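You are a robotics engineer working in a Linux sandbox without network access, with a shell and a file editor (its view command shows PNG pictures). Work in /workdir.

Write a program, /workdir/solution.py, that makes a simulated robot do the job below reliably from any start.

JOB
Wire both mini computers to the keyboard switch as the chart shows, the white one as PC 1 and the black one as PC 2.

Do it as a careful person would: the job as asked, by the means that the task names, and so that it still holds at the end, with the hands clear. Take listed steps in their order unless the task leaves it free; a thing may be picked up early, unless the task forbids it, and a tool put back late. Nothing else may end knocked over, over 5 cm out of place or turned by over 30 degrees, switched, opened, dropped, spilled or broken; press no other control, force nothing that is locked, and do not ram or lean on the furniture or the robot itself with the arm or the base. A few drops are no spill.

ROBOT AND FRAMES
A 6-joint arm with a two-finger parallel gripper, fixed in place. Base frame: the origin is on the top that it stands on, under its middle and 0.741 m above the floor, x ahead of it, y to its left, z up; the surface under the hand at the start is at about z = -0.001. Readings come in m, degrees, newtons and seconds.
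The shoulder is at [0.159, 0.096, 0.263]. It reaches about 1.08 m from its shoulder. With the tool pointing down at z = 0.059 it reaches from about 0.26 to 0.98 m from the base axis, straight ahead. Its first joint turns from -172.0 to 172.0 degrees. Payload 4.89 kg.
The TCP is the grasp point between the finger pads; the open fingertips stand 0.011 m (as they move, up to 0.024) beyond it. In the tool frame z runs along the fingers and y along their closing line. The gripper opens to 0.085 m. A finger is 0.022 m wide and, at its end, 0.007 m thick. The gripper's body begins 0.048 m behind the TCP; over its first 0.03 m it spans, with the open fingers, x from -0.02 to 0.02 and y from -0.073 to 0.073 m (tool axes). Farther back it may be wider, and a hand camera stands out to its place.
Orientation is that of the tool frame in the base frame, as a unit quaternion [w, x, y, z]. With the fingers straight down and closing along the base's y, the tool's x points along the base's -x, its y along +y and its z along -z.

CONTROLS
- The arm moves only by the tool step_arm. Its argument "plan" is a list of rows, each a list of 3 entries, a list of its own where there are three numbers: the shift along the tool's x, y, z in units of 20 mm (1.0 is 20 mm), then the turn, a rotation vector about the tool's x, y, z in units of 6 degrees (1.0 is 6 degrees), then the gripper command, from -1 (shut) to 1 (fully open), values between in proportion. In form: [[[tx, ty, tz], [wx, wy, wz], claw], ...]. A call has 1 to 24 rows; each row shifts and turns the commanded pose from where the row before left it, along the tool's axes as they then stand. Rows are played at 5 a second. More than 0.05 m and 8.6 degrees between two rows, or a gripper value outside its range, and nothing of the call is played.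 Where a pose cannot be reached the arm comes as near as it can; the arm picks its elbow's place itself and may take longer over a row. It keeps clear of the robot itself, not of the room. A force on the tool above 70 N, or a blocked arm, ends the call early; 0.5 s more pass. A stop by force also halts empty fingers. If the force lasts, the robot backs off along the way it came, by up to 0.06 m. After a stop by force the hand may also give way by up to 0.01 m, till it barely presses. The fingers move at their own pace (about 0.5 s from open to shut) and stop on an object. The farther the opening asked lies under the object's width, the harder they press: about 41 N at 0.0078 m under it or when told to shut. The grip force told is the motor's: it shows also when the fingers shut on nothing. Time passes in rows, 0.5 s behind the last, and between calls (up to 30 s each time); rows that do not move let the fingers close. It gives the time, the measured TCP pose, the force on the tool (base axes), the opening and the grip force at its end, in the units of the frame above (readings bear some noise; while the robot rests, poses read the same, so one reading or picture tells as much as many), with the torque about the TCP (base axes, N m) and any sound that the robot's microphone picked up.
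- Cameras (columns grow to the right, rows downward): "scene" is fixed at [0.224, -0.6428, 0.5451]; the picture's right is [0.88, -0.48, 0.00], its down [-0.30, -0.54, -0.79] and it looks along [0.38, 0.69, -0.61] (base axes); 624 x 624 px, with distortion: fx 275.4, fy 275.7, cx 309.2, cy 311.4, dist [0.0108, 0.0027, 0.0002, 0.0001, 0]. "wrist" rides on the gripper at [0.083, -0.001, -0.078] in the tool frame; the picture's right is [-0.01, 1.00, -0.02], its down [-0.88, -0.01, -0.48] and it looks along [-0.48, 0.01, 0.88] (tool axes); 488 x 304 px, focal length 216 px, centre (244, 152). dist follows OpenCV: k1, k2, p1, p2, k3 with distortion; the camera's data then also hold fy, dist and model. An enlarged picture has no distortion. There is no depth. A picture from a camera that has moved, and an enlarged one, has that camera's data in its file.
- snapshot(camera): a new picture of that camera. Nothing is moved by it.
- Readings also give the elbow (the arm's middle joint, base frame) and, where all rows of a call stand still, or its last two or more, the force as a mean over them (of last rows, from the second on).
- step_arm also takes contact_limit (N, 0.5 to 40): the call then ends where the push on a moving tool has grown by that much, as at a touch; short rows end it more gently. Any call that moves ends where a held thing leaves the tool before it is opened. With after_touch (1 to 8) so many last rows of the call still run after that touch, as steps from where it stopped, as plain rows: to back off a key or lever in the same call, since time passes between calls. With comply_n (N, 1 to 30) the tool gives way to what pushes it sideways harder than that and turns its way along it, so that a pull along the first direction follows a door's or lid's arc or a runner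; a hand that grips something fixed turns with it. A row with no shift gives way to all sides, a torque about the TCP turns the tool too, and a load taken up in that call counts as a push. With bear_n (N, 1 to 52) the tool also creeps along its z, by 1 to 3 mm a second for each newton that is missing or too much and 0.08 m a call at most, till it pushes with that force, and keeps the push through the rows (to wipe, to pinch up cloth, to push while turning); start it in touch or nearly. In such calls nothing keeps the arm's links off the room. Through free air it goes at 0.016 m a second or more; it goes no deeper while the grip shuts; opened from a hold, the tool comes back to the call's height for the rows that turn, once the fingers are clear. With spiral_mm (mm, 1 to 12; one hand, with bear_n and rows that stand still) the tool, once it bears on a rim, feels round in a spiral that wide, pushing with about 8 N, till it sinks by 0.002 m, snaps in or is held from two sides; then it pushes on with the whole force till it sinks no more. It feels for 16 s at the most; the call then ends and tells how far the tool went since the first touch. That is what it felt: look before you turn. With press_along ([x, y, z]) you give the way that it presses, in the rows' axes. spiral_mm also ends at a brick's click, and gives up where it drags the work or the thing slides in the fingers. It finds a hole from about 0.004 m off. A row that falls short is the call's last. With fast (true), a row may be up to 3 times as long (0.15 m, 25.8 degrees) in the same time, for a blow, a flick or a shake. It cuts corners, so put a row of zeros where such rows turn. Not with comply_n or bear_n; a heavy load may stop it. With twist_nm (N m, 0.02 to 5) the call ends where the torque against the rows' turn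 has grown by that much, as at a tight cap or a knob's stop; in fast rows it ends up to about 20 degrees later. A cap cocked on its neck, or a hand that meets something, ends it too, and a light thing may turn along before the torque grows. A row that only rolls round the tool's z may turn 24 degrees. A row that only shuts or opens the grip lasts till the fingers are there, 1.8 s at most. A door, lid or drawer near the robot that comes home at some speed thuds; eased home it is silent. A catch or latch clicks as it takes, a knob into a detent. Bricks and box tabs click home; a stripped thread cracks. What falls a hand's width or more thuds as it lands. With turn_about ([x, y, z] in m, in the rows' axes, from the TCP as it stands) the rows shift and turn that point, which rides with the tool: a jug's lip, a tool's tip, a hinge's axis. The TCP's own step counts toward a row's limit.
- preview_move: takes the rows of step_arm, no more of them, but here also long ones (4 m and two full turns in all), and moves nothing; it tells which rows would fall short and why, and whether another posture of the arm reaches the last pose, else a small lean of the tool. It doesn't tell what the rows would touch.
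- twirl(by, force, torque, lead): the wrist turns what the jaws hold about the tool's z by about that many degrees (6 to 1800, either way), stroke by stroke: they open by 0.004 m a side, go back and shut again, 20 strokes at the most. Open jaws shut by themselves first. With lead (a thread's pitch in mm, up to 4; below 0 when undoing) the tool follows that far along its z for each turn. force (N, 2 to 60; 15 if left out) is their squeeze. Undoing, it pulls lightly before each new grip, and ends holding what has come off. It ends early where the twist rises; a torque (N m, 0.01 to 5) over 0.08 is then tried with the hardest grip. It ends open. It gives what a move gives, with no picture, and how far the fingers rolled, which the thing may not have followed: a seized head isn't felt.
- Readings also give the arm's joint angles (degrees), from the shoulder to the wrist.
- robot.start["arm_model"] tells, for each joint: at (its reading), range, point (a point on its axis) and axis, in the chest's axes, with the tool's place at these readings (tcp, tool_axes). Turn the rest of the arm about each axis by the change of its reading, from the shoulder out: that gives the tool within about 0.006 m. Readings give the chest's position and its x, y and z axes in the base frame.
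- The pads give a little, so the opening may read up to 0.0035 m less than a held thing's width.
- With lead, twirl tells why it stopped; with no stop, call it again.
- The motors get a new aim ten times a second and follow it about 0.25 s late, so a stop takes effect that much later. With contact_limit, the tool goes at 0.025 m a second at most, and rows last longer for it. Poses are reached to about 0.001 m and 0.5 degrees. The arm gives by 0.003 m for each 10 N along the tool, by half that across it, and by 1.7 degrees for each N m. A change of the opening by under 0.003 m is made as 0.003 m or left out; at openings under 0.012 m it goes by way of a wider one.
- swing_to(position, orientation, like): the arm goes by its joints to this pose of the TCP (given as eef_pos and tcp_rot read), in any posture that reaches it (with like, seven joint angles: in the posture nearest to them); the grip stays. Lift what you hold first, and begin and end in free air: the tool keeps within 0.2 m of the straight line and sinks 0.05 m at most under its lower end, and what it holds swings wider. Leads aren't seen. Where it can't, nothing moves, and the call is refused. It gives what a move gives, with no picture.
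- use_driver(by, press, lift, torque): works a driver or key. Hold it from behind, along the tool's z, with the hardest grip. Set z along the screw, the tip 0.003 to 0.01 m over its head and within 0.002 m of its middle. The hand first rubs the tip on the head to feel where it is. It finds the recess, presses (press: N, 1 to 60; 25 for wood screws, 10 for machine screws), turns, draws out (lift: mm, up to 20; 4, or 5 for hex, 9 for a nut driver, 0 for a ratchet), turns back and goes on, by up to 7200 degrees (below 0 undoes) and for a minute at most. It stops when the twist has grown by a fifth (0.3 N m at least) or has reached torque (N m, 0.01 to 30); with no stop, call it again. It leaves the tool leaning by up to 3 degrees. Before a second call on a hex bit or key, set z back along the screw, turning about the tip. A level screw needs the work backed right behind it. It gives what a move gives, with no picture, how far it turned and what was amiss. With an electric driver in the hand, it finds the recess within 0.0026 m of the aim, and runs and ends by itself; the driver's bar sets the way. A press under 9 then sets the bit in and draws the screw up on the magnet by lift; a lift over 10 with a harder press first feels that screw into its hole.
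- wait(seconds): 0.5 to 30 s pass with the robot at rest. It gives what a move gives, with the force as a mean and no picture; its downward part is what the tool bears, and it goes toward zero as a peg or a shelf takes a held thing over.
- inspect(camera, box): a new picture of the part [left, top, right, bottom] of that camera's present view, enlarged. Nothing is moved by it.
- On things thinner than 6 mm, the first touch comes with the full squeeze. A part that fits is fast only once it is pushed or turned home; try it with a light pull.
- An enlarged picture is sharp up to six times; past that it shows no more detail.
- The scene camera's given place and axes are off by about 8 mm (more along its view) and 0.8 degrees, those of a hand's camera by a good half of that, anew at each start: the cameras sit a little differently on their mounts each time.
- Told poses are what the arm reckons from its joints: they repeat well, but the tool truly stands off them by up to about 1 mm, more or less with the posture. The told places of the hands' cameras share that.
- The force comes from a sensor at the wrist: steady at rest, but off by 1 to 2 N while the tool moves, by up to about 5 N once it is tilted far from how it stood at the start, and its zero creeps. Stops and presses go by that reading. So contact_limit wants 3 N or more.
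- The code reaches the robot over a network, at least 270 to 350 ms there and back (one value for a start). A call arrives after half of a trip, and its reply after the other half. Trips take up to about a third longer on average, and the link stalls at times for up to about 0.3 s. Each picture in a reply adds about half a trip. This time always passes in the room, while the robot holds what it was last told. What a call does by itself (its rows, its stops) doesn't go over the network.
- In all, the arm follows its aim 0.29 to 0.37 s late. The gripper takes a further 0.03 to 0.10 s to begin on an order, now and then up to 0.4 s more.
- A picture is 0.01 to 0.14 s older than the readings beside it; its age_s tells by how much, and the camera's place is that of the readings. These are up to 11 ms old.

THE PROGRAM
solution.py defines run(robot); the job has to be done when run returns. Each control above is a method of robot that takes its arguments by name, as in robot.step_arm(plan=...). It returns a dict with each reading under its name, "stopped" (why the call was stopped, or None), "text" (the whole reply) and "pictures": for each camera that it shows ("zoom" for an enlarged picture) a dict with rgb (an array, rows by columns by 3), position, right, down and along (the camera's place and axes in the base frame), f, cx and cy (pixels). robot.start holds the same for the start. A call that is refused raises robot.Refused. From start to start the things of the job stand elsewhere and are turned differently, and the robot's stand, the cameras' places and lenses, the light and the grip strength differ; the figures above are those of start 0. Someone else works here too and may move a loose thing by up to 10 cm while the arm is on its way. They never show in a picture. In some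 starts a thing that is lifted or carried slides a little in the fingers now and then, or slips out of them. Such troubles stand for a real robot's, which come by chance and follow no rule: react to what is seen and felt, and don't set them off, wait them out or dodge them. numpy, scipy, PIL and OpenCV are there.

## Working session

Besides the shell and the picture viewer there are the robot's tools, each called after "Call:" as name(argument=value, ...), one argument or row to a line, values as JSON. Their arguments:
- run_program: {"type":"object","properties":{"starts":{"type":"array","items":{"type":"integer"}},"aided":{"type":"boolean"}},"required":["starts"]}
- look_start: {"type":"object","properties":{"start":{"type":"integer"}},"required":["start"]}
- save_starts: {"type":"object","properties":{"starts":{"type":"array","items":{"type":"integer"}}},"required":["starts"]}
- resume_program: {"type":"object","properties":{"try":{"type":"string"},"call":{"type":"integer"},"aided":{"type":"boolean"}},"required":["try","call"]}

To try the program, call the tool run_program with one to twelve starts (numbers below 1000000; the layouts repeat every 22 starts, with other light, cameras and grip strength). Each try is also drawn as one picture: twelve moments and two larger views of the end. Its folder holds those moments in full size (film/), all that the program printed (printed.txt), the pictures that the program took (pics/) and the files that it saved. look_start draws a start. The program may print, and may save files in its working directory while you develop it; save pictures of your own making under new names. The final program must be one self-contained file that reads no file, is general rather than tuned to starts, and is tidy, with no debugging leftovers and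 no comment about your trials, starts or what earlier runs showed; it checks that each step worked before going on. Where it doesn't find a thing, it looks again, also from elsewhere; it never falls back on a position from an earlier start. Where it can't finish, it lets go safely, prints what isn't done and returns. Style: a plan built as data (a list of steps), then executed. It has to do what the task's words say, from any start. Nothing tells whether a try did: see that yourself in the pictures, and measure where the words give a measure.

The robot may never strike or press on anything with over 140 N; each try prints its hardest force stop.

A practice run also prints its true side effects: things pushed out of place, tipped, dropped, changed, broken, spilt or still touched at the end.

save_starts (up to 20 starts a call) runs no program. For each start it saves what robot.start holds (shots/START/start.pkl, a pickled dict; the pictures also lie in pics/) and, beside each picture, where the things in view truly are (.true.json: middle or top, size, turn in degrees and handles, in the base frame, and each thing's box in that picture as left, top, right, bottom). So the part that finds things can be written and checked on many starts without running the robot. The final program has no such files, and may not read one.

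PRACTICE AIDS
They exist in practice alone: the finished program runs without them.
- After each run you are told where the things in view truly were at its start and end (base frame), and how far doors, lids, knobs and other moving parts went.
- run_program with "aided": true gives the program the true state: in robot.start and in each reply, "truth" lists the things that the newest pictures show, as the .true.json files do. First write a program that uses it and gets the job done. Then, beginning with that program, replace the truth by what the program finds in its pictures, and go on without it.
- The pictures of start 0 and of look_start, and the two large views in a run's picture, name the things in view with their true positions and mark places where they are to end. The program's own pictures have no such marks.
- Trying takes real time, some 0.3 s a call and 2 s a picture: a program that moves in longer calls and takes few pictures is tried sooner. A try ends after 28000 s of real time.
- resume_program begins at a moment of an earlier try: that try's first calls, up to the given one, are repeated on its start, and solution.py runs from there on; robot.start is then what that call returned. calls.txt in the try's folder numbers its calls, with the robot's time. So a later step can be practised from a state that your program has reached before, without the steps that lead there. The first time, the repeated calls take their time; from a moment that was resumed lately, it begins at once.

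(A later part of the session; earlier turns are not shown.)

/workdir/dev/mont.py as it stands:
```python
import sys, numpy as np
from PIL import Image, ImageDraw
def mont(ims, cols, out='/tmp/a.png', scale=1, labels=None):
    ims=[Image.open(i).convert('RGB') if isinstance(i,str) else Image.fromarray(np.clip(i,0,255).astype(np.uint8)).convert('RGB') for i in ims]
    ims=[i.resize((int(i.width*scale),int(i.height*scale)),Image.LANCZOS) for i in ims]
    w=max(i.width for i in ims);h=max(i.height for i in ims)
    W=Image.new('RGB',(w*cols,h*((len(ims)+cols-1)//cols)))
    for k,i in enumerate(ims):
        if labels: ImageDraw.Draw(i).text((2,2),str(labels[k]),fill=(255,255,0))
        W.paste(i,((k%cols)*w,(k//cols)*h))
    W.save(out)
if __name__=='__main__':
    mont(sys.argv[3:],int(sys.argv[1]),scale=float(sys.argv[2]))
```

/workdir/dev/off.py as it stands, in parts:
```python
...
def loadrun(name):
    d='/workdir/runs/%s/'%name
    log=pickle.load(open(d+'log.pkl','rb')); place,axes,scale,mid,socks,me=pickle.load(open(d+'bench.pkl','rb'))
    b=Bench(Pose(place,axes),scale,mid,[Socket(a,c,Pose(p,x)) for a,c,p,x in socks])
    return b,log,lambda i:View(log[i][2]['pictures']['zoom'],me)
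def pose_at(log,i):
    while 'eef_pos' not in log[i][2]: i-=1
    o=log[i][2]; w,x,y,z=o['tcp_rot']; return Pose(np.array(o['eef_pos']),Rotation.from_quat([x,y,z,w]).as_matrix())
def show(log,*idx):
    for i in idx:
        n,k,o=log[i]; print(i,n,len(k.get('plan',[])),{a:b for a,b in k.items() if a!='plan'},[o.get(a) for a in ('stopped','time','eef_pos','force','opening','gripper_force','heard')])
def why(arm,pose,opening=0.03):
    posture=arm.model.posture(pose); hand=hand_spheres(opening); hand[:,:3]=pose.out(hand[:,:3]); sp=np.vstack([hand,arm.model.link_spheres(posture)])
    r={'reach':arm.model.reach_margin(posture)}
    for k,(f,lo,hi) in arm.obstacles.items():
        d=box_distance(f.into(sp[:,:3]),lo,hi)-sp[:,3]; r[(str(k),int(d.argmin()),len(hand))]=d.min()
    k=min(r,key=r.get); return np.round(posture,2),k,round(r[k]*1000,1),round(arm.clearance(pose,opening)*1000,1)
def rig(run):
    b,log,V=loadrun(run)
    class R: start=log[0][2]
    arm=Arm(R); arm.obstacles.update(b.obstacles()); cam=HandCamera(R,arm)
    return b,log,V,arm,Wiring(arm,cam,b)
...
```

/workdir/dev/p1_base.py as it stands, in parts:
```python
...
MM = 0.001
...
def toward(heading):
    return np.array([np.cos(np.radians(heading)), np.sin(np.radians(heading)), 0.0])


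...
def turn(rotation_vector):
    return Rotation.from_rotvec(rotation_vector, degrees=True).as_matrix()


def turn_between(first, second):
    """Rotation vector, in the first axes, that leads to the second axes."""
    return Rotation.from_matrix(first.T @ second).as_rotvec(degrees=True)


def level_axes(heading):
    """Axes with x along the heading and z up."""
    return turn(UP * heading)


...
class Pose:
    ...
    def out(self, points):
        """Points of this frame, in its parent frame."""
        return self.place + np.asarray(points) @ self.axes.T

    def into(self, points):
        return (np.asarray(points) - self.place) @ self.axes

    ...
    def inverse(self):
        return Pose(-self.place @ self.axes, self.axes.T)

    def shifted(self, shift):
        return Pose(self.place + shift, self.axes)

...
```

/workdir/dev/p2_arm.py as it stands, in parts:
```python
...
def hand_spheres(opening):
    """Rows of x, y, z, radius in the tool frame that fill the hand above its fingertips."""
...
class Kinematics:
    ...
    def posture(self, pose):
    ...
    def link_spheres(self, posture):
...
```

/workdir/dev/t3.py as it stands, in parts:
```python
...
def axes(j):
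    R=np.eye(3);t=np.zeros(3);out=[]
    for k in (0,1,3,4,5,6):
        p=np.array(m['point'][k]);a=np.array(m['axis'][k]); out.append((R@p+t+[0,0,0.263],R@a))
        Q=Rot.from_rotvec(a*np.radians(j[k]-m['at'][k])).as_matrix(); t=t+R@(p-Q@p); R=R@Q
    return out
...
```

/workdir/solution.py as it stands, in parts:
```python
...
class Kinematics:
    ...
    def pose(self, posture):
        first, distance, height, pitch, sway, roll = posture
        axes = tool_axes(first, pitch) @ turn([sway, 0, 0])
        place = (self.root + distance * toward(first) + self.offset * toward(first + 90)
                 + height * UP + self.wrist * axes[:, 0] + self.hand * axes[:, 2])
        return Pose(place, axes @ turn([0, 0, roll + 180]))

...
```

```bash
cd /workdir/dev; cat > e10.py <<'E'
COMP=0
def run(robot):
    np.set_printoptions(suppress=True)
    def P(o):
        w,x,y,z=o['tcp_rot']; return Pose(np.array(o['eef_pos']),Rotation.from_quat([x,y,z,w]).as_matrix())
    o=robot.wait(seconds=0.5); p0=aim=P(o); ax=level_axes(p0.heading); f0=np.array(o['force']); m0=np.array(o['moment'])
    def T(o):
        t=min([t for t in o['truth'] if 'plug' in t['name']],key=lambda t:np.linalg.norm(t['centre']-P(o).place)); return np.array(t['centre']),t['tilt']
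    t0=T(o)[0]; line=''
    for i in range(16):
        f=(np.array(o.get('mean force') or o['force'])-f0)@ax
        goal=aim.shifted(ax@(0.004 if i==0 else 0.0012,f[1]*0.045*MM,f[2]*0.045*MM))
        if COMP: goal=Pose(goal.place,aim.axes@turn(turn_between(P(o).axes,p0.axes)))
        row=[(aim.into(goal.place)/0.02/2).tolist(),(turn_between(aim.axes,goal.axes)/12).tolist(),-1]; z=[[0,0,0],[0,0,0],-1]
        o=robot.step_arm(plan=[row,row,z,z,z]); aim=goal
        f=(np.array(o.get('mean force') or o['force'])-f0)@ax
        rot=p0.axes@turn_between(p0.axes,P(o).axes)@ax
        line+=' | %.1f T%.0f/%s F%.0f,%.0f,%.0f p%.1f%s'%(10.5-((P(o).place-p0.place)@ax)[0]*1000,10.5-((T(o)[0]-t0)@ax)[0]*1000,T(o)[1],-f[0],f[1],f[2],rot[1],o.get('heard') or '')
        if o.get('heard') or -f[0]>52: break
    print(line)
E
cat p1_base.py e10.py > ../solution.py
```

```text
(no output)
```

Call:
resume_program(
  try="016_start7",
  call=123,
  aided=true,
)

```text
start 7: the program ran to its end; ended at 226 s after 13 calls; force stops 0; side effects: ks video lead two a is still touched; picture: runs/017_start7/film.png
truly, at the start (base frame, m): red video lead middle [0.316, 0.325, -0.002]; red video plug middle [0.264, 0.219, 0.002], turned 163.0 degrees; red video plug middle [0.184, 0.3, 0.002], turned 107.0 degrees; blue usb lead middle [0.218, 0.392, -0.002]; blue usb plug middle [0.081, 0.37, 0.001], turned 90.0 degrees; blue usb plug middle [0.128, 0.476, 0.001], turned 67.0 degrees; red video lead middle [0.224, 0.638, -0.002]; red video plug middle [0.156, 0.576, 0.002], turned 93.0 degrees; red video plug middle [0.085, 0.6, 0.002], turned 119.0 degrees; blue usb lead middle [0.281, 0.791, -0.002]; blue usb plug middle [0.186, 0.701, 0.001], turned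 110.0 degrees; blue usb plug middle [0.164, 0.78, 0.001], turned 115.0 degrees
truly, at the end (base frame, m): red video lead middle [0.316, 0.325, -0.002]; red video plug middle [0.264, 0.219, 0.002], turned 163.0 degrees; red video plug middle [0.184, 0.3, 0.002], turned 107.0 degrees; blue usb lead middle [0.205, 0.403, 0.007]; blue usb plug middle [0.081, 0.371, 0.001], turned 90.0 degrees; blue usb plug middle [0.094, 0.451, 0.035], turned 92.0 degrees; red video lead middle [0.202, 0.584, 0.007]; red video plug middle [0.093, 0.513, 0.035], turned 92.0 degrees; red video plug middle [0.085, 0.6, 0.002], turned 114.0 degrees; blue usb lead middle [0.281, 0.791, -0.002]; blue usb plug middle [0.186, 0.701, 0.001], turned 110.0 degrees; blue usb plug middle [0.164, 0.78, 0.001], turned 115.0 degrees; wiring chart middle [-0.146, 0.562, 0.123], turned 90.0 degrees
 | 8.2 T9/90 F5,-0,-0 p0.5 | 7.8 T8/89 F7,1,-1 p0.6 | 6.8 T7/89 F9,-1,-1 p0.8 | 6.5 T7/89 F10,-1,-2 p0.8 | 6.4 T7/89 F13,0,-2 p0.9 | 6.0 T7/89 F17,-0,-2 p1.3 | 5.9 T7/89 F20,1,0 p1.4 | 5.0 T6/89 F20,1,0 p1.4 | 3.9 T5/89 F21,-0,-1 p1.5 | 3.8 T5/88 F23,0,-1 p1.6 | 3.7 T5/88 F26,2,-1 p1.7 | 0.1 T1/89 F24,1,-2 p1.4snap
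```

Call:
resume_program(
  try="016_start4",
  call=315,
  aided=true,
)

```text
start 4: the program ran to its end; ended at 625 s after 13 calls; force stops 0; side effects: ks video lead two a is still touched; picture: runs/018_start4/film.png
truly, at the start (base frame, m): red video lead middle [0.38, -0.346, 0.002]; red video plug middle [0.298, -0.227, 0.005], turned 41.0 degrees; red video plug middle [0.378, -0.258, 0.005], turned 46.0 degrees; blue usb lead middle [0.439, -0.199, 0.002]; blue usb plug middle [0.368, -0.091, 0.004], turned 27.0 degrees; blue usb plug middle [0.417, -0.09, 0.004], turned 28.0 degrees; red video lead middle [0.557, -0.211, 0.002]; red video plug middle [0.528, -0.116, 0.005], turned -31.0 degrees; red video plug middle [0.56, -0.082, 0.005], turned 10.0 degrees; blue usb lead middle [0.718, -0.138, 0.002]; blue usb plug middle [0.705, -0.035, 0.004], turned -26.0 degrees; blue usb plug middle [0.793, -0.018, 0.004], turned -22.0 degrees
truly, at the end (base frame, m): red video lead middle [0.333, -0.166, 0.018]; red video plug middle [0.236, -0.064, 0.037], turned 5.0 degrees; red video plug middle [0.419, -0.048, 0.037], turned 5.0 degrees; blue usb lead middle [0.385, -0.161, 0.017]; blue usb plug middle [0.281, -0.059, 0.037], turned 6.0 degrees; blue usb plug middle [0.462, -0.042, 0.037], turned 5.0 degrees; red video lead middle [0.57, -0.165, 0.01]; red video plug middle [0.523, -0.038, 0.038], turned 5.0 degrees; red video plug middle [0.563, -0.071, 0.005], turned 31.0 degrees; blue usb lead middle [0.727, -0.139, 0.01]; blue usb plug middle [0.706, -0.032, 0.004], turned -11.0 degrees; blue usb plug middle [0.749, -0.014, 0.037], turned 5.0 degrees; wiring chart middle [0.372, 0.18, 0.125], turned -1.0 degrees
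 | 7.3 T8/90 F3,0,-3 p0.2 | 6.9 T7/90 F4,1,-2 p0.3 | 6.4 T7/90 F7,2,-2 p0.3 | 5.8 T6/89 F10,0,-3 p0.7 | 5.7 T6/89 F11,0,-3 p0.7 | 5.4 T6/89 F14,1,-2 p0.8 | 5.1 T6/89 F17,2,-1 p1.0 | 3.9 T5/89 F19,2,-1 p1.1 | 3.1 T4/89 F22,3,-2 p1.3 | 3.0 T4/88 F23,1,-3 p1.4 | 2.8 T4/88 F26,1,-3 p1.7 | -1.2 T-0/89 F20,0,-3 p1.0snap
```

```bash
cd /workdir/dev; cat > q.py <<'E'
from off import *
for run in ('016_start6','015_start2','015_start0','016_start3'):
    b,log,V=loadrun(run)
    for i in range(70,330):
        if i<len(log) and log[i][0]=='wait':
            p=pose_at(log,i)
            for k,s in enumerate(b.sockets):
                q=s.pose.into(p.place)
                if -0.045<q[0] and abs(q[1])<0.004 and q[2]<0.025 and q[2]>0 and 0.012<log[i][2]['opening']<0.03: print(run,i,k,np.round(q*1000,1),log[i][2]['gripper_force'])
E
python3 q.py
sed -i 's/^    t0=T(o)\[0\]; line=.*/    o=robot.step_arm(plan=[[(p0.into(p0.place+UP*0.006)\/0.02).tolist(),[0,0,0],-1]]+[[[0,0,0],[0,0,0],-1]]*3); aim=aim.shifted(UP*0.006); t0=T(o)[0]; line=""/; s/range(16)/range(14)/; s/else 0.0012/else 0.0016/' e10.py; cat p1_base.py e10.py > ../solution.py
```

```text
016_start6 85 0 [-40.2  -0.1  18.6] 31.5
015_start2 95 6 [-35.    0.6  21.6] 36.0
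015_start2 135 7 [-33.5   0.7  22.2] 35.9
015_start2 243 1 [-32.8  -0.4  21.6] 36.1
015_start2 282 3 [-27.7  -0.   22.4] 35.6
015_start2 321 4 [-29.2   0.2  20.6] 35.7
015_start0 95 2 [-33.8   0.3  20.4] 40.6
015_start0 228 2 [-32.    0.   20.7] 41.0
015_start0 293 4 [-29.6  -0.3  20.6] 40.9
016_start3 85 0 [-34.6   0.1  21.2] 68.3
016_start3 147 1 [-30.   -0.2  21.5] 68.4
```

Call:
resume_program(
  try="016_start6",
  call=85,
  aided=true,
)

```text
start 6: the program ran to its end; ended at 167 s after 16 calls; force stops 0; side effects: ks video lead one a is still touched; picture: runs/019_start6/film.png
truly, at the start (base frame, m): red video lead middle [0.397, 0.102, -0.007]; red video plug middle [0.273, 0.107, -0.003], turned 100.0 degrees; red video plug middle [0.324, 0.211, -0.003], turned 44.0 degrees; blue usb lead middle [0.514, 0.126, -0.007]; blue usb plug middle [0.399, 0.173, -0.004], turned 51.0 degrees; blue usb plug middle [0.444, 0.229, -0.004], turned 51.0 degrees; red video lead middle [0.497, 0.196, -0.004]; red video plug middle [0.517, 0.318, -0.003], turned -28.0 degrees; red video plug middle [0.543, 0.301, -0.003], turned -14.0 degrees; blue usb lead middle [0.723, 0.479, -0.007]; blue usb plug middle [0.59, 0.452, -0.004], turned 81.0 degrees; blue usb plug middle [0.629, 0.496, -0.004], turned 124.0 degrees; wiring chart middle [0.222, 0.483, 0.133], turned 39.0 degrees
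truly, at the end (base frame, m): red video lead middle [0.325, 0.076, 0.004]; red video plug middle [0.216, 0.145, 0.038], turned 40.0 degrees; red video plug middle [0.322, 0.209, -0.003], turned 26.0 degrees; blue usb lead middle [0.514, 0.126, -0.007]; blue usb plug middle [0.399, 0.173, -0.004], turned 51.0 degrees; blue usb plug middle [0.444, 0.229, -0.004], turned 51.0 degrees; red video lead middle [0.497, 0.196, -0.004]; red video plug middle [0.517, 0.318, -0.003], turned -28.0 degrees; red video plug middle [0.543, 0.301, -0.003], turned -14.0 degrees; blue usb lead middle [0.723, 0.479, -0.007]; blue usb plug middle [0.59, 0.452, -0.004], turned 81.0 degrees; blue usb plug middle [0.629, 0.496, -0.004], turned 124.0 degrees; wiring chart middle [0.222, 0.483, 0.133], turned 39.0 degrees
 | 7.4 T8/90 F3,1,0 p0.1 | 7.3 T8/90 F6,-0,0 p0.3 | 7.3 T8/90 F8,2,0 p0.5 | 7.3 T8/89 F13,4,-0 p0.8 | 7.2 T8/89 F16,4,-0 p1.1 | 7.2 T8/89 F19,4,3 p1.0 | 7.2 T8/89 F23,3,-0 p1.5 | 7.2 T8/89 F26,3,3 p1.5 | 7.0 T8/88 F32,2,3 p1.9 | 6.8 T8/88 F35,2,-2 p2.3 | 6.8 T8/88 F38,4,1 p2.3 | 6.6 T8/88 F41,4,1 p2.5 | 5.9 T8/87 F43,3,1 p2.6 | 4.0 T8/86 F43,2,2 p2.6
```

Call:
resume_program(
  try="015_start2",
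  call=95,
  aided=true,
)

```text
start 2: the program ran to its end; ended at 166 s after 16 calls; force stops 0; side effects: ks video lead two b is still touched; picture: runs/020_start2/film.png
truly, at the start (base frame, m): red video lead middle [0.197, -0.303, 0.002]; red video plug middle [0.216, -0.187, 0.006], turned -23.0 degrees; red video plug middle [0.288, -0.21, 0.006], turned -41.0 degrees; blue usb lead middle [0.405, -0.189, 0.002]; blue usb plug middle [0.45, -0.081, 0.005], turned -53.0 degrees; blue usb plug middle [0.487, -0.102, 0.005], turned -29.0 degrees; red video lead middle [0.633, -0.181, 0.002]; red video plug middle [0.537, -0.127, 0.006], turned 4.0 degrees; red video plug middle [0.62, -0.034, 0.006], turned 24.0 degrees; blue usb lead middle [0.769, -0.173, 0.002]; blue usb plug middle [0.693, -0.08, 0.005], turned 13.0 degrees; blue usb plug middle [0.827, -0.036, 0.005], turned -20.0 degrees
truly, at the end (base frame, m): red video lead middle [0.197, -0.303, 0.002]; red video plug middle [0.216, -0.187, 0.006], turned -23.0 degrees; red video plug middle [0.288, -0.21, 0.006], turned -41.0 degrees; blue usb lead middle [0.405, -0.189, 0.002]; blue usb plug middle [0.45, -0.081, 0.005], turned -53.0 degrees; blue usb plug middle [0.487, -0.102, 0.005], turned -29.0 degrees; red video lead middle [0.661, -0.19, 0.018]; red video plug middle [0.539, -0.125, 0.006], turned 17.0 degrees; red video plug middle [0.708, -0.048, 0.049], turned 0.0 degrees; blue usb lead middle [0.769, -0.173, 0.002]; blue usb plug middle [0.693, -0.08, 0.005], turned 13.0 degrees; blue usb plug middle [0.827, -0.036, 0.005], turned -20.0 degrees; wiring chart middle [0.531, 0.204, 0.125], turned 2.0 degrees
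 | 7.8 T8/90 F4,-2,-1 p0.3 | 7.7 T8/90 F9,-0,-2 p0.6 | 7.6 T8/89 F14,-0,-0 p0.8 | 7.5 T8/89 F17,0,-1 p1.0 | 7.2 T8/89 F22,2,-1 p1.4 | 7.0 T8/88 F25,0,-2 p1.9 | 6.9 T8/88 F30,3,-0 p2.0 | 5.8 T8/87 F31,0,0 p2.1 | 4.6 T8/85 F31,1,1 p2.1 | 3.2 T8/84 F31,1,3 p2.1 | 1.3 T8/82 F31,2,3 p2.1 | -0.1 T8/81 F31,2,4 p2.1 | -1.4 T8/80 F31,2,5 p1.9 | -3.3 T8/78 F31,2,5 p1.9
```

Call:
resume_program(
  try="016_start3",
  call=147,
  aided=true,
)

```text
start 3: the program ran to its end; ended at 297 s after 16 calls; force stops 0; side effects: ks usb lead one a is still touched; picture: runs/021_start3/film.png
truly, at the start (base frame, m): red video lead middle [0.277, 0.302, -0.005]; red video plug middle [0.184, 0.2, -0.002], turned 126.0 degrees; red video plug middle [0.15, 0.342, -0.002], turned 88.0 degrees; blue usb lead middle [0.298, 0.452, -0.005]; blue usb plug middle [0.18, 0.396, -0.003], turned 94.0 degrees; blue usb plug middle [0.185, 0.501, -0.003], turned 97.0 degrees; red video lead middle [0.219, 0.686, -0.005]; red video plug middle [0.16, 0.592, -0.002], turned 133.0 degrees; red video plug middle [0.11, 0.617, -0.002], turned 130.0 degrees; blue usb lead middle [0.159, 0.872, -0.005]; blue usb plug middle [0.13, 0.738, -0.003], turned 161.0 degrees; blue usb plug middle [0.067, 0.807, -0.003], turned 163.0 degrees; wiring chart middle [-0.155, 0.468, 0.129], turned 93.0 degrees
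truly, at the end (base frame, m): red video lead middle [0.228, 0.261, 0.003]; red video plug middle [0.088, 0.234, 0.03], turned 91.0 degrees; red video plug middle [0.145, 0.344, -0.002], turned 75.0 degrees; blue usb lead middle [0.232, 0.343, 0.01]; blue usb plug middle [0.093, 0.279, 0.04], turned 91.0 degrees; blue usb plug middle [0.178, 0.492, -0.003], turned 44.0 degrees; red video lead middle [0.219, 0.686, -0.005]; red video plug middle [0.16, 0.592, -0.002], turned 133.0 degrees; red video plug middle [0.11, 0.617, -0.002], turned 130.0 degrees; blue usb lead middle [0.159, 0.872, -0.005]; blue usb plug middle [0.13, 0.738, -0.003], turned 161.0 degrees; blue usb plug middle [0.067, 0.807, -0.003], turned 163.0 degrees; wiring chart middle [-0.155, 0.468, 0.129], turned 93.0 degrees
 | 7.6 T8/90 F2,1,1 p0.1 | 7.3 T8/89 F8,0,-1 p0.8 | 7.3 T8/89 F11,1,-2 p0.9 | 7.3 T8/89 F17,3,0 p1.3 | 7.2 T8/89 F20,3,0 p1.5 | 7.0 T8/88 F26,2,-2 p2.0 | 6.9 T8/88 F29,3,-3 p2.2 | 6.5 T8/87 F32,3,-3 p2.4 | 5.7 T8/85 F35,2,-2 p2.6 | 4.9 T8/84 F36,3,2 p2.6 | 3.0 T8/82 F36,3,4 p2.4 | 1.0 T8/80 F35,3,4 p2.4 | -0.6 T8/79 F35,-0,6 p2.3 | -2.7 T7/77 F34,0,7 p2.3
```

```bash
cd /workdir/dev; sed -i 's/^    o=robot.step_arm(plan=\[\[(p0.into.*/    t0=T(o)[0]; line=""/; s/range(14)/range(17)/; s/else 0.0016/else 0.0012/; s/^COMP=0/COMP=1/' e10.py; cat p1_base.py e10.py > ../solution.py
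```

```text
(no output)
```

Call:
resume_program(
  try="016_start7",
  call=123,
  aided=true,
)

```text
start 7: the program ran to its end; ended at 228 s after 14 calls; force stops 0; side effects: ks video lead two a is still touched; picture: runs/022_start7/film.png
truly, at the start (base frame, m): red video lead middle [0.316, 0.325, -0.002]; red video plug middle [0.264, 0.219, 0.002], turned 163.0 degrees; red video plug middle [0.184, 0.3, 0.002], turned 107.0 degrees; blue usb lead middle [0.218, 0.392, -0.002]; blue usb plug middle [0.081, 0.37, 0.001], turned 90.0 degrees; blue usb plug middle [0.128, 0.476, 0.001], turned 67.0 degrees; red video lead middle [0.224, 0.638, -0.002]; red video plug middle [0.156, 0.576, 0.002], turned 93.0 degrees; red video plug middle [0.085, 0.6, 0.002], turned 119.0 degrees; blue usb lead middle [0.281, 0.791, -0.002]; blue usb plug middle [0.186, 0.701, 0.001], turned 110.0 degrees; blue usb plug middle [0.164, 0.78, 0.001], turned 115.0 degrees
truly, at the end (base frame, m): red video lead middle [0.316, 0.325, -0.002]; red video plug middle [0.264, 0.219, 0.002], turned 163.0 degrees; red video plug middle [0.184, 0.3, 0.002], turned 107.0 degrees; blue usb lead middle [0.205, 0.403, 0.007]; blue usb plug middle [0.081, 0.371, 0.001], turned 90.0 degrees; blue usb plug middle [0.094, 0.451, 0.035], turned 92.0 degrees; red video lead middle [0.201, 0.584, 0.006]; red video plug middle [0.092, 0.513, 0.035], turned 92.0 degrees; red video plug middle [0.085, 0.6, 0.002], turned 114.0 degrees; blue usb lead middle [0.281, 0.791, -0.002]; blue usb plug middle [0.186, 0.701, 0.001], turned 110.0 degrees; blue usb plug middle [0.164, 0.78, 0.001], turned 115.0 degrees; wiring chart middle [-0.146, 0.562, 0.123],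 turned 90.0 degrees
 | 8.2 T9/90 F5,-0,-0 p0.5 | 7.8 T8/90 F7,1,-1 p0.2 | 6.8 T7/90 F9,-1,-1 p0.4 | 6.5 T7/90 F12,0,-2 p-0.1 | 6.4 T7/90 F14,1,-2 p0.2 | 6.3 T7/90 F17,-0,-3 p0.2 | 5.3 T6/90 F20,2,0 p0.2 | 4.4 T5/90 F21,0,-3 p0.0 | 4.3 T5/90 F24,0,-3 p0.2 | 4.3 T5/90 F27,2,-2 p-0.0 | 4.2 T4/90 F30,2,-2 p0.1 | 4.1 T4/90 F32,3,-2 p0.4 | 0.5 T-0/90 F26,1,-2 p-0.2snap
```

Call:
resume_program(
  try="016_start9",
  call=316,
  aided=true,
)

```text
start 9: the program ran to its end; ended at 603 s after 11 calls; force stops 0; side effects: ks video lead one b is still touched; picture: runs/023_start9/film.png
truly, at the start (base frame, m): red video lead middle [0.223, 0.327, -0.006]; red video plug middle [0.154, 0.222, -0.002], turned 120.0 degrees; red video plug middle [0.1, 0.294, -0.002], turned 129.0 degrees; blue usb lead middle [0.319, 0.397, -0.006]; blue usb plug middle [0.173, 0.419, -0.003], turned 90.0 degrees; blue usb plug middle [0.254, 0.437, -0.003], turned 96.0 degrees; red video lead middle [0.254, 0.645, -0.006]; red video plug middle [0.162, 0.573, -0.002], turned 97.0 degrees; red video plug middle [0.118, 0.664, -0.002], turned 107.0 degrees; blue usb lead middle [0.192, 0.855, -0.006]; blue usb plug middle [0.103, 0.765, -0.003], turned 126.0 degrees; blue usb plug middle [0.083, 0.815, -0.003], turned 122.0 degrees
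truly, at the end (base frame, m): red video lead middle [0.224, 0.376, 0.002]; red video plug middle [0.088, 0.449, 0.03], turned 92.0 degrees; blue usb lead middle [0.228, 0.481, 0.003]; blue usb plug middle [0.149, 0.403, -0.003], turned 115.0 degrees; blue usb plug middle [0.086, 0.493, 0.03], turned 92.0 degrees; red video lead middle [0.193, 0.644, 0.01]; red video plug middle [0.085, 0.554, 0.03], turned 92.0 degrees; red video plug middle [0.079, 0.736, 0.03], turned 92.0 degrees; blue usb lead middle [0.191, 0.695, 0.011]; blue usb plug middle [0.083, 0.598, 0.03], turned 92.0 degrees; blue usb plug middle [0.076, 0.781, 0.029], turned 91.0 degrees; wiring chart middle [-0.145, 0.474, 0.125], turned 84.0 degrees
 | 7.1 T8/90 F3,-0,-3 p0.6 | 6.5 T7/90 F5,0,-3 p0.3 | 6.1 T7/90 F7,1,-3 p-0.1 | 5.5 T6/91 F9,1,-2 p-0.2 | 5.2 T6/90 F10,1,-1 p0.5 | 3.8 T4/90 F11,-0,-2 p-0.0 | 3.7 T4/90 F14,0,-2 p0.3 | 3.7 T4/90 F17,2,-3 p0.3 | 3.6 T4/90 F22,1,-3 p0.1 | 0.0 T-0/91 F17,1,-3 p-0.7snap
```

Call:
resume_program(
  try="016_start3",
  call=85,
  aided=true,
)

```text
start 3: the program ran to its end; ended at 170 s after 17 calls; force stops 0; side effects: ks video lead one a is still touched; picture: runs/024_start3/film.png
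truly, at the start (base frame, m): red video lead middle [0.277, 0.302, -0.005]; red video plug middle [0.184, 0.2, -0.002], turned 126.0 degrees; red video plug middle [0.15, 0.342, -0.002], turned 88.0 degrees; blue usb lead middle [0.298, 0.452, -0.005]; blue usb plug middle [0.18, 0.396, -0.003], turned 94.0 degrees; blue usb plug middle [0.185, 0.501, -0.003], turned 97.0 degrees; red video lead middle [0.219, 0.686, -0.005]; red video plug middle [0.16, 0.592, -0.002], turned 133.0 degrees; red video plug middle [0.11, 0.617, -0.002], turned 130.0 degrees; blue usb lead middle [0.159, 0.872, -0.005]; blue usb plug middle [0.13, 0.738, -0.003], turned 161.0 degrees; blue usb plug middle [0.067, 0.807, -0.003], turned 163.0 degrees; wiring chart middle [-0.155, 0.468, 0.129], turned 93.0 degrees
truly, at the end (base frame, m): red video lead middle [0.228, 0.261, 0.004]; red video plug middle [0.088, 0.234, 0.031], turned 91.0 degrees; red video plug middle [0.145, 0.344, -0.002], turned 75.0 degrees; blue usb lead middle [0.298, 0.452, -0.005]; blue usb plug middle [0.18, 0.396, -0.003], turned 94.0 degrees; blue usb plug middle [0.185, 0.501, -0.003], turned 97.0 degrees; red video lead middle [0.219, 0.686, -0.005]; red video plug middle [0.16, 0.592, -0.002], turned 133.0 degrees; red video plug middle [0.11, 0.617, -0.002], turned 130.0 degrees; blue usb lead middle [0.159, 0.872, -0.005]; blue usb plug middle [0.13, 0.738, -0.003], turned 161.0 degrees; blue usb plug middle [0.067, 0.807, -0.003], turned 163.0 degrees; wiring chart middle [-0.155, 0.468, 0.129], turned 93.0 degrees
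 | 7.7 T8/90 F3,-0,-1 p0.4 | 7.1 T8/90 F5,1,-1 p0.1 | 6.0 T7/90 F6,2,-1 p0.1 | 5.5 T6/89 F8,-1,-0 p0.1 | 5.1 T6/89 F8,-1,-1 p-0.0 | 4.5 T6/88 F10,1,-0 p0.3 | 4.0 T5/88 F12,1,1 p-0.1 | 3.3 T5/87 F13,1,1 p-0.1 | 2.8 T4/86 F15,2,3 p0.1 | 2.7 T4/86 F17,3,4 p0.1 | 2.5 T4/85 F21,1,-0 p0.6 | 2.6 T4/86 F23,1,-2 p0.3 | 2.5 T4/86 F26,2,-2 p0.4 | 2.5 T4/86 F28,3,-2 p0.0 | 2.3 T4/86 F30,4,-3 p0.1 | -0.9 T1/86 F29,0,-3 p-0.3snap
```

```bash
cd /workdir/dev; cat > e10.py <<'E'
def run(robot):
    np.set_printoptions(suppress=True)
    def P(o):
        w,x,y,z=o['tcp_rot']; return Pose(np.array(o['eef_pos']),Rotation.from_quat([x,y,z,w]).as_matrix())
    o=robot.wait(seconds=0.5); p0=aim=P(o); ax=level_axes(p0.heading); f0=np.array(o['force'])
    S=Pose(p0.place+ax@(0.029,0,-0.02),ax)
    def go(goals,rest=3):
        nonlocal aim,o
        rows=[[(a.into(b.place)/0.02).tolist(),(turn_between(a.axes,b.axes)/6).tolist(),-1] for a,b in zip([aim]+goals,goals)]
        o=robot.step_arm(plan=rows+[[[0,0,0],[0,0,0],-1]]*rest); aim=goals[-1]
    for name,W in (('none',None),('yaw2',(0,0,2)),('roll2',(2,0,0)),('pitch2',(0,2,0)),('none',None),('yaw3.5',(0,0,3.5)),('fast',None)):
        line=name; base=aim
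        for i in range(17):
            f=(np.array(o.get('mean force') or o['force'])-f0)@ax
            base=base.shifted(ax@(0.008 if i==0 else 0.004 if name=='fast' else 0.0012,f[1]*0.045*MM,f[2]*0.045*MM))
            if W is None or i==0: go([Pose((aim.place+base.place)/2,base.axes),base])
            else: go([S@Pose(axes=turn(np.array(W)*s))@S.inverse()@base for s in (1,1,-1,-1)]+[base])
            f=(np.array(o.get('mean force') or o['force'])-f0)@ax
            line+=' %.1f/%.0f%s'%(10.5-((P(o).place-p0.place)@ax)[0]*1000,-f[0],o.get('heard') or '')
            if o.get('heard') or -f[0]>45: break
        line+=' out'
        for i in range(12):
            go([aim.shifted(ax@(-0.003,0,0))]); f=(np.array(o.get('mean force') or o['force'])-f0)@ax; line+=' %.0f'%f[0]
            if o.get('heard'): break
        print(line)
        aim0=aim; go([Pose(aim.place+(p0.place-aim.place)*k/4,p0.axes) for k in (1,2,3,4)]); aim=P(o); go([p0])
E
cat p1_base.py e10.py > ../solution.py
```

```text
(no output)
```

Call:
resume_program(
  try="016_start7",
  call=123,
)

```text
start 7: the program ran to its end; ended at 436 s after 115 calls; force stops 0; side effects: ks video lead two a is still touched; picture: runs/025_start7/film.png
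truly, at the start (base frame, m): red video lead middle [0.316, 0.325, -0.002]; red video plug middle [0.264, 0.219, 0.002], turned 163.0 degrees; red video plug middle [0.184, 0.3, 0.002], turned 107.0 degrees; blue usb lead middle [0.218, 0.392, -0.002]; blue usb plug middle [0.081, 0.37, 0.001], turned 90.0 degrees; blue usb plug middle [0.128, 0.476, 0.001], turned 67.0 degrees; red video lead middle [0.224, 0.638, -0.002]; red video plug middle [0.156, 0.576, 0.002], turned 93.0 degrees; red video plug middle [0.085, 0.6, 0.002], turned 119.0 degrees; blue usb lead middle [0.281, 0.791, -0.002]; blue usb plug middle [0.186, 0.701, 0.001], turned 110.0 degrees; blue usb plug middle [0.164, 0.78, 0.001], turned 115.0 degrees
truly, at the end (base frame, m): red video lead middle [0.316, 0.325, -0.002]; red video plug middle [0.264, 0.219, 0.002], turned 163.0 degrees; blue usb lead middle [0.205, 0.403, 0.007]; blue usb plug middle [0.081, 0.371, 0.001], turned 90.0 degrees; blue usb plug middle [0.094, 0.451, 0.035], turned 92.0 degrees; red video lead middle [0.211, 0.574, 0.006]; red video plug middle [0.106, 0.513, 0.035], turned 92.0 degrees; red video plug middle [0.084, 0.599, 0.002], turned 104.0 degrees; blue usb lead middle [0.281, 0.791, -0.002]; blue usb plug middle [0.186, 0.701, 0.001], turned 110.0 degrees; blue usb plug middle [0.164, 0.78, 0.001], turned 115.0 degrees; wiring chart middle [-0.146, 0.562, 0.123], turned 90.0 degrees
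none 6.6/12 6.5/13 6.0/17 4.9/19 4.7/20 4.6/23 0.1/18snap out -5 2 10 17 9
yaw2 6.5/13 6.2/16 5.2/16 4.9/20 4.7/22 0.1/14snap out -4 3 11 15 1
roll2 6.7/12 6.3/13 5.3/15 5.0/16 4.4/19 4.0/23 3.8/25 3.4/26 -0.0/20snap out -12 -5 4 12 15 0
pitch2 6.3/12 3.8/9 3.4/11 2.9/13 2.5/16 2.3/17 1.8/19 1.3/22 1.0/25 -2.8/16snap out -10 -2 8 15 16 0
none 4.7/6 4.3/9 4.2/11 3.9/13 3.4/16 3.3/20 2.1/19 1.9/23 1.1/23 1.0/26 0.9/29 -2.9/32snap out -18 -8 2 8 17 13
yaw3.5 5.1/6 4.3/7 4.1/9 3.8/12 3.6/15 3.4/17 2.2/18 1.9/21 1.8/21 1.5/25 0.9/28 -2.8/21snap out -11 -4 4 11 15 0
fast 5.0/6 3.5/15 1.5/21 -2.8/22snap out -11 -4 4 11 15 0
```

```bash
cd /workdir/dev; cat > q.py <<'E'
from off import *
import glob,os
for run,idx in (('016_start5',(73,74,75)),('016_start9',(261,262,263))):
    b,log,V,arm,w=rig(run); show(log,*idx); print(log[idx[0]][2]['moment'],log[idx[1]][2]['moment'],why(arm,pose_at(log,idx[1])))
def upper(arm,p,op):
    po=arm.model.posture(p); L=arm.model.link_spheres(po)
    a=arm.model.root+arm.model.offset*toward(po[0]+90); e=L[4,:3]
    h=hand_spheres(op); P=p.out(h[:,:3])
    t=np.clip((P-a)@(e-a)/((e-a)@(e-a)),0,1); d=np.linalg.norm(P-a-t[:,None]*(e-a),axis=1)-h[:,3]
    return round(d.min()*1000),int(d.argmin()),round(t[d.argmin()],2)
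for d in sorted(glob.glob('/workdir/runs/01[56]_start*')):
    b,log,V,arm,w=rig(os.path.basename(d))
    r=sorted((*upper(arm,pose_at(log,i),log[i][2]['opening']),i,'short' if 'out of reach' in log[i][2]['text'] else '') for i in range(1,len(log)) if log[i][0]=='step_arm')
    print(d[-10:],r[:3],[x for x in r if x[-1]])
E
python3 q.py; grep order ../runs/016_start4/out.txt | sed -n 7,14p
```

```text
73 step_arm 3 {} [None, 105.4, [0.5164, 0.4255, 0.0758], [1.1, 2.9, 0.9], 0.0329, 0.0, None]
74 step_arm 22 {'contact_limit': 4} ["stopped in row 2: the force on the tool changed by as much as was asked; the commanded pose now lies on the row's line, as far along as the tool got", 106.6, [0.5163, 0.4254, 0.0755], [1.4, 2.6, 1.5], 0.0329, 0.0, None]
75 step_arm 1 {} [None, 107.7, [0.5162, 0.4255, 0.0756], [1.4, 2.5, 1.6], 0.0329, 0.1, None]
[-0.37, -0.07, 0.26] [-0.39, -0.12, 0.24] (array([ 18.61,   0.6 ,   0.04, -34.76,  30.68,  36.36]), ('2', 48, 61), np.float64(6.6), np.float64(6.6))
261 step_arm 2 {} [None, 471.9, [0.1084, 0.3003, 0.0735], [-0.5, -1.5, -0.9], 0.032, 0.0, None]
262 step_arm 22 {'contact_limit': 4} ["stopped in row 2: the force on the tool changed by as much as was asked; the commanded pose now lies on the row's line, as far along as the tool got", 473.2, [0.1088, 0.3001, 0.0711], [-0.3, -1.3, -0.9], 0.032, 0.0, None]
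263 step_arm 1 {} [None, 474.3, [0.1088, 0.3001, 0.0711], [0.1, -1.7, -0.3], 0.032, 0.0, None]
[0.1, 0.01, -0.07] [0.09, -0.04, -0.05] (array([ 49.15,   0.32,   0.06, -35.57,   5.87,   8.34]), ('0', 51, 61), np.float64(5.4), np.float64(5.4))
015_start0 [(114, 0, np.float64(0.0), 345, ''), (115, 0, np.float64(0.0), 266, ''), (125, 0, np.float64(0.0), 341, '')] []
015_start1 [(111, 0, np.float64(0.0), 424, ''), (122, 0, np.float64(0.0), 419, ''), (122, 0, np.float64(0.0), 420, '')] []
015_start2 [(89, 0, np.float64(0.0), 394, ''), (90, 0, np.float64(0.0), 393, ''), (99, 0, np.float64(0.0), 390, '')] []
015_start8 [(136, 0, np.float64(0.0), 227, ''), (145, 0, np.float64(0.0), 224, ''), (145, 0, np.float64(0.0), 225, '')] []
016_start1 [(118, 0, np.float64(0.0), 131, ''), (121, 27, np.float64(0.0), 132, ''), (126, 0, np.float64(0.0), 128, '')] []
016_start3 [(128, 27, np.float64(0.0), 100, ''), (132, 0, np.float64(0.0), 99, ''), (138, 0, np.float64(0.0), 119, '')] [(172, 0, np.float64(0.0), 155, 'short')]
016_start4 [(103, 0, np.float64(0.0), 134, ''), (109, 0, np.float64(0.06), 135, ''), (111, 0, np.float64(0.0), 130, '')] []
016_start5 [(80, 0, np.float64(0.0), 301, 'short'), (98, 0, np.float64(0.0), 302, ''), (98, 0, np.float64(0.0), 303, '')] [(80, 0, np.float64(0.0), 301, 'short')]
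016_start6 [(90, 28, np.float64(0.0), 94, 'short'), (96, 0, np.float64(0.0), 95, ''), (98, 0, np.float64(0.0), 98, '')] [(90, 28, np.float64(0.0), 94, 'short')]
016_start7 [(131, 0, np.float64(0.0), 787, ''), (131, 0, np.float64(0.0), 788, ''), (132, 0, np.float64(0.0), 264, '')] []
016_start8 [(132, 0, np.float64(0.0), 290, ''), (132, 0, np.float64(0.0), 291, ''), (141, 0, np.float64(0.0), 287, '')] []
016_start9 [(177, 0, np.float64(0.0), 254, ''), (177, 0, np.float64(0.0), 272, ''), (216, 0, np.float64(0.0), 390, 'short')] [(216, 0, np.float64(0.0), 390, 'short')]
[295 559] order 4:2.13 5:4.17 6:4.68
[353 672] order 4:1.96 5:4.70 6:4.68
[417 794] order 4:2.06 5:5.03 6:4.66
[466 885] order 4:2.08 5:5.25 6:4.66
[521 990] order 4:2.03 5:5.19 6:4.66
[577 1096] order 4:2.01 5:5.11 6:4.65
[634 1206] order 5:4.89 6:4.65
[673 1285] order 5:0.73
```

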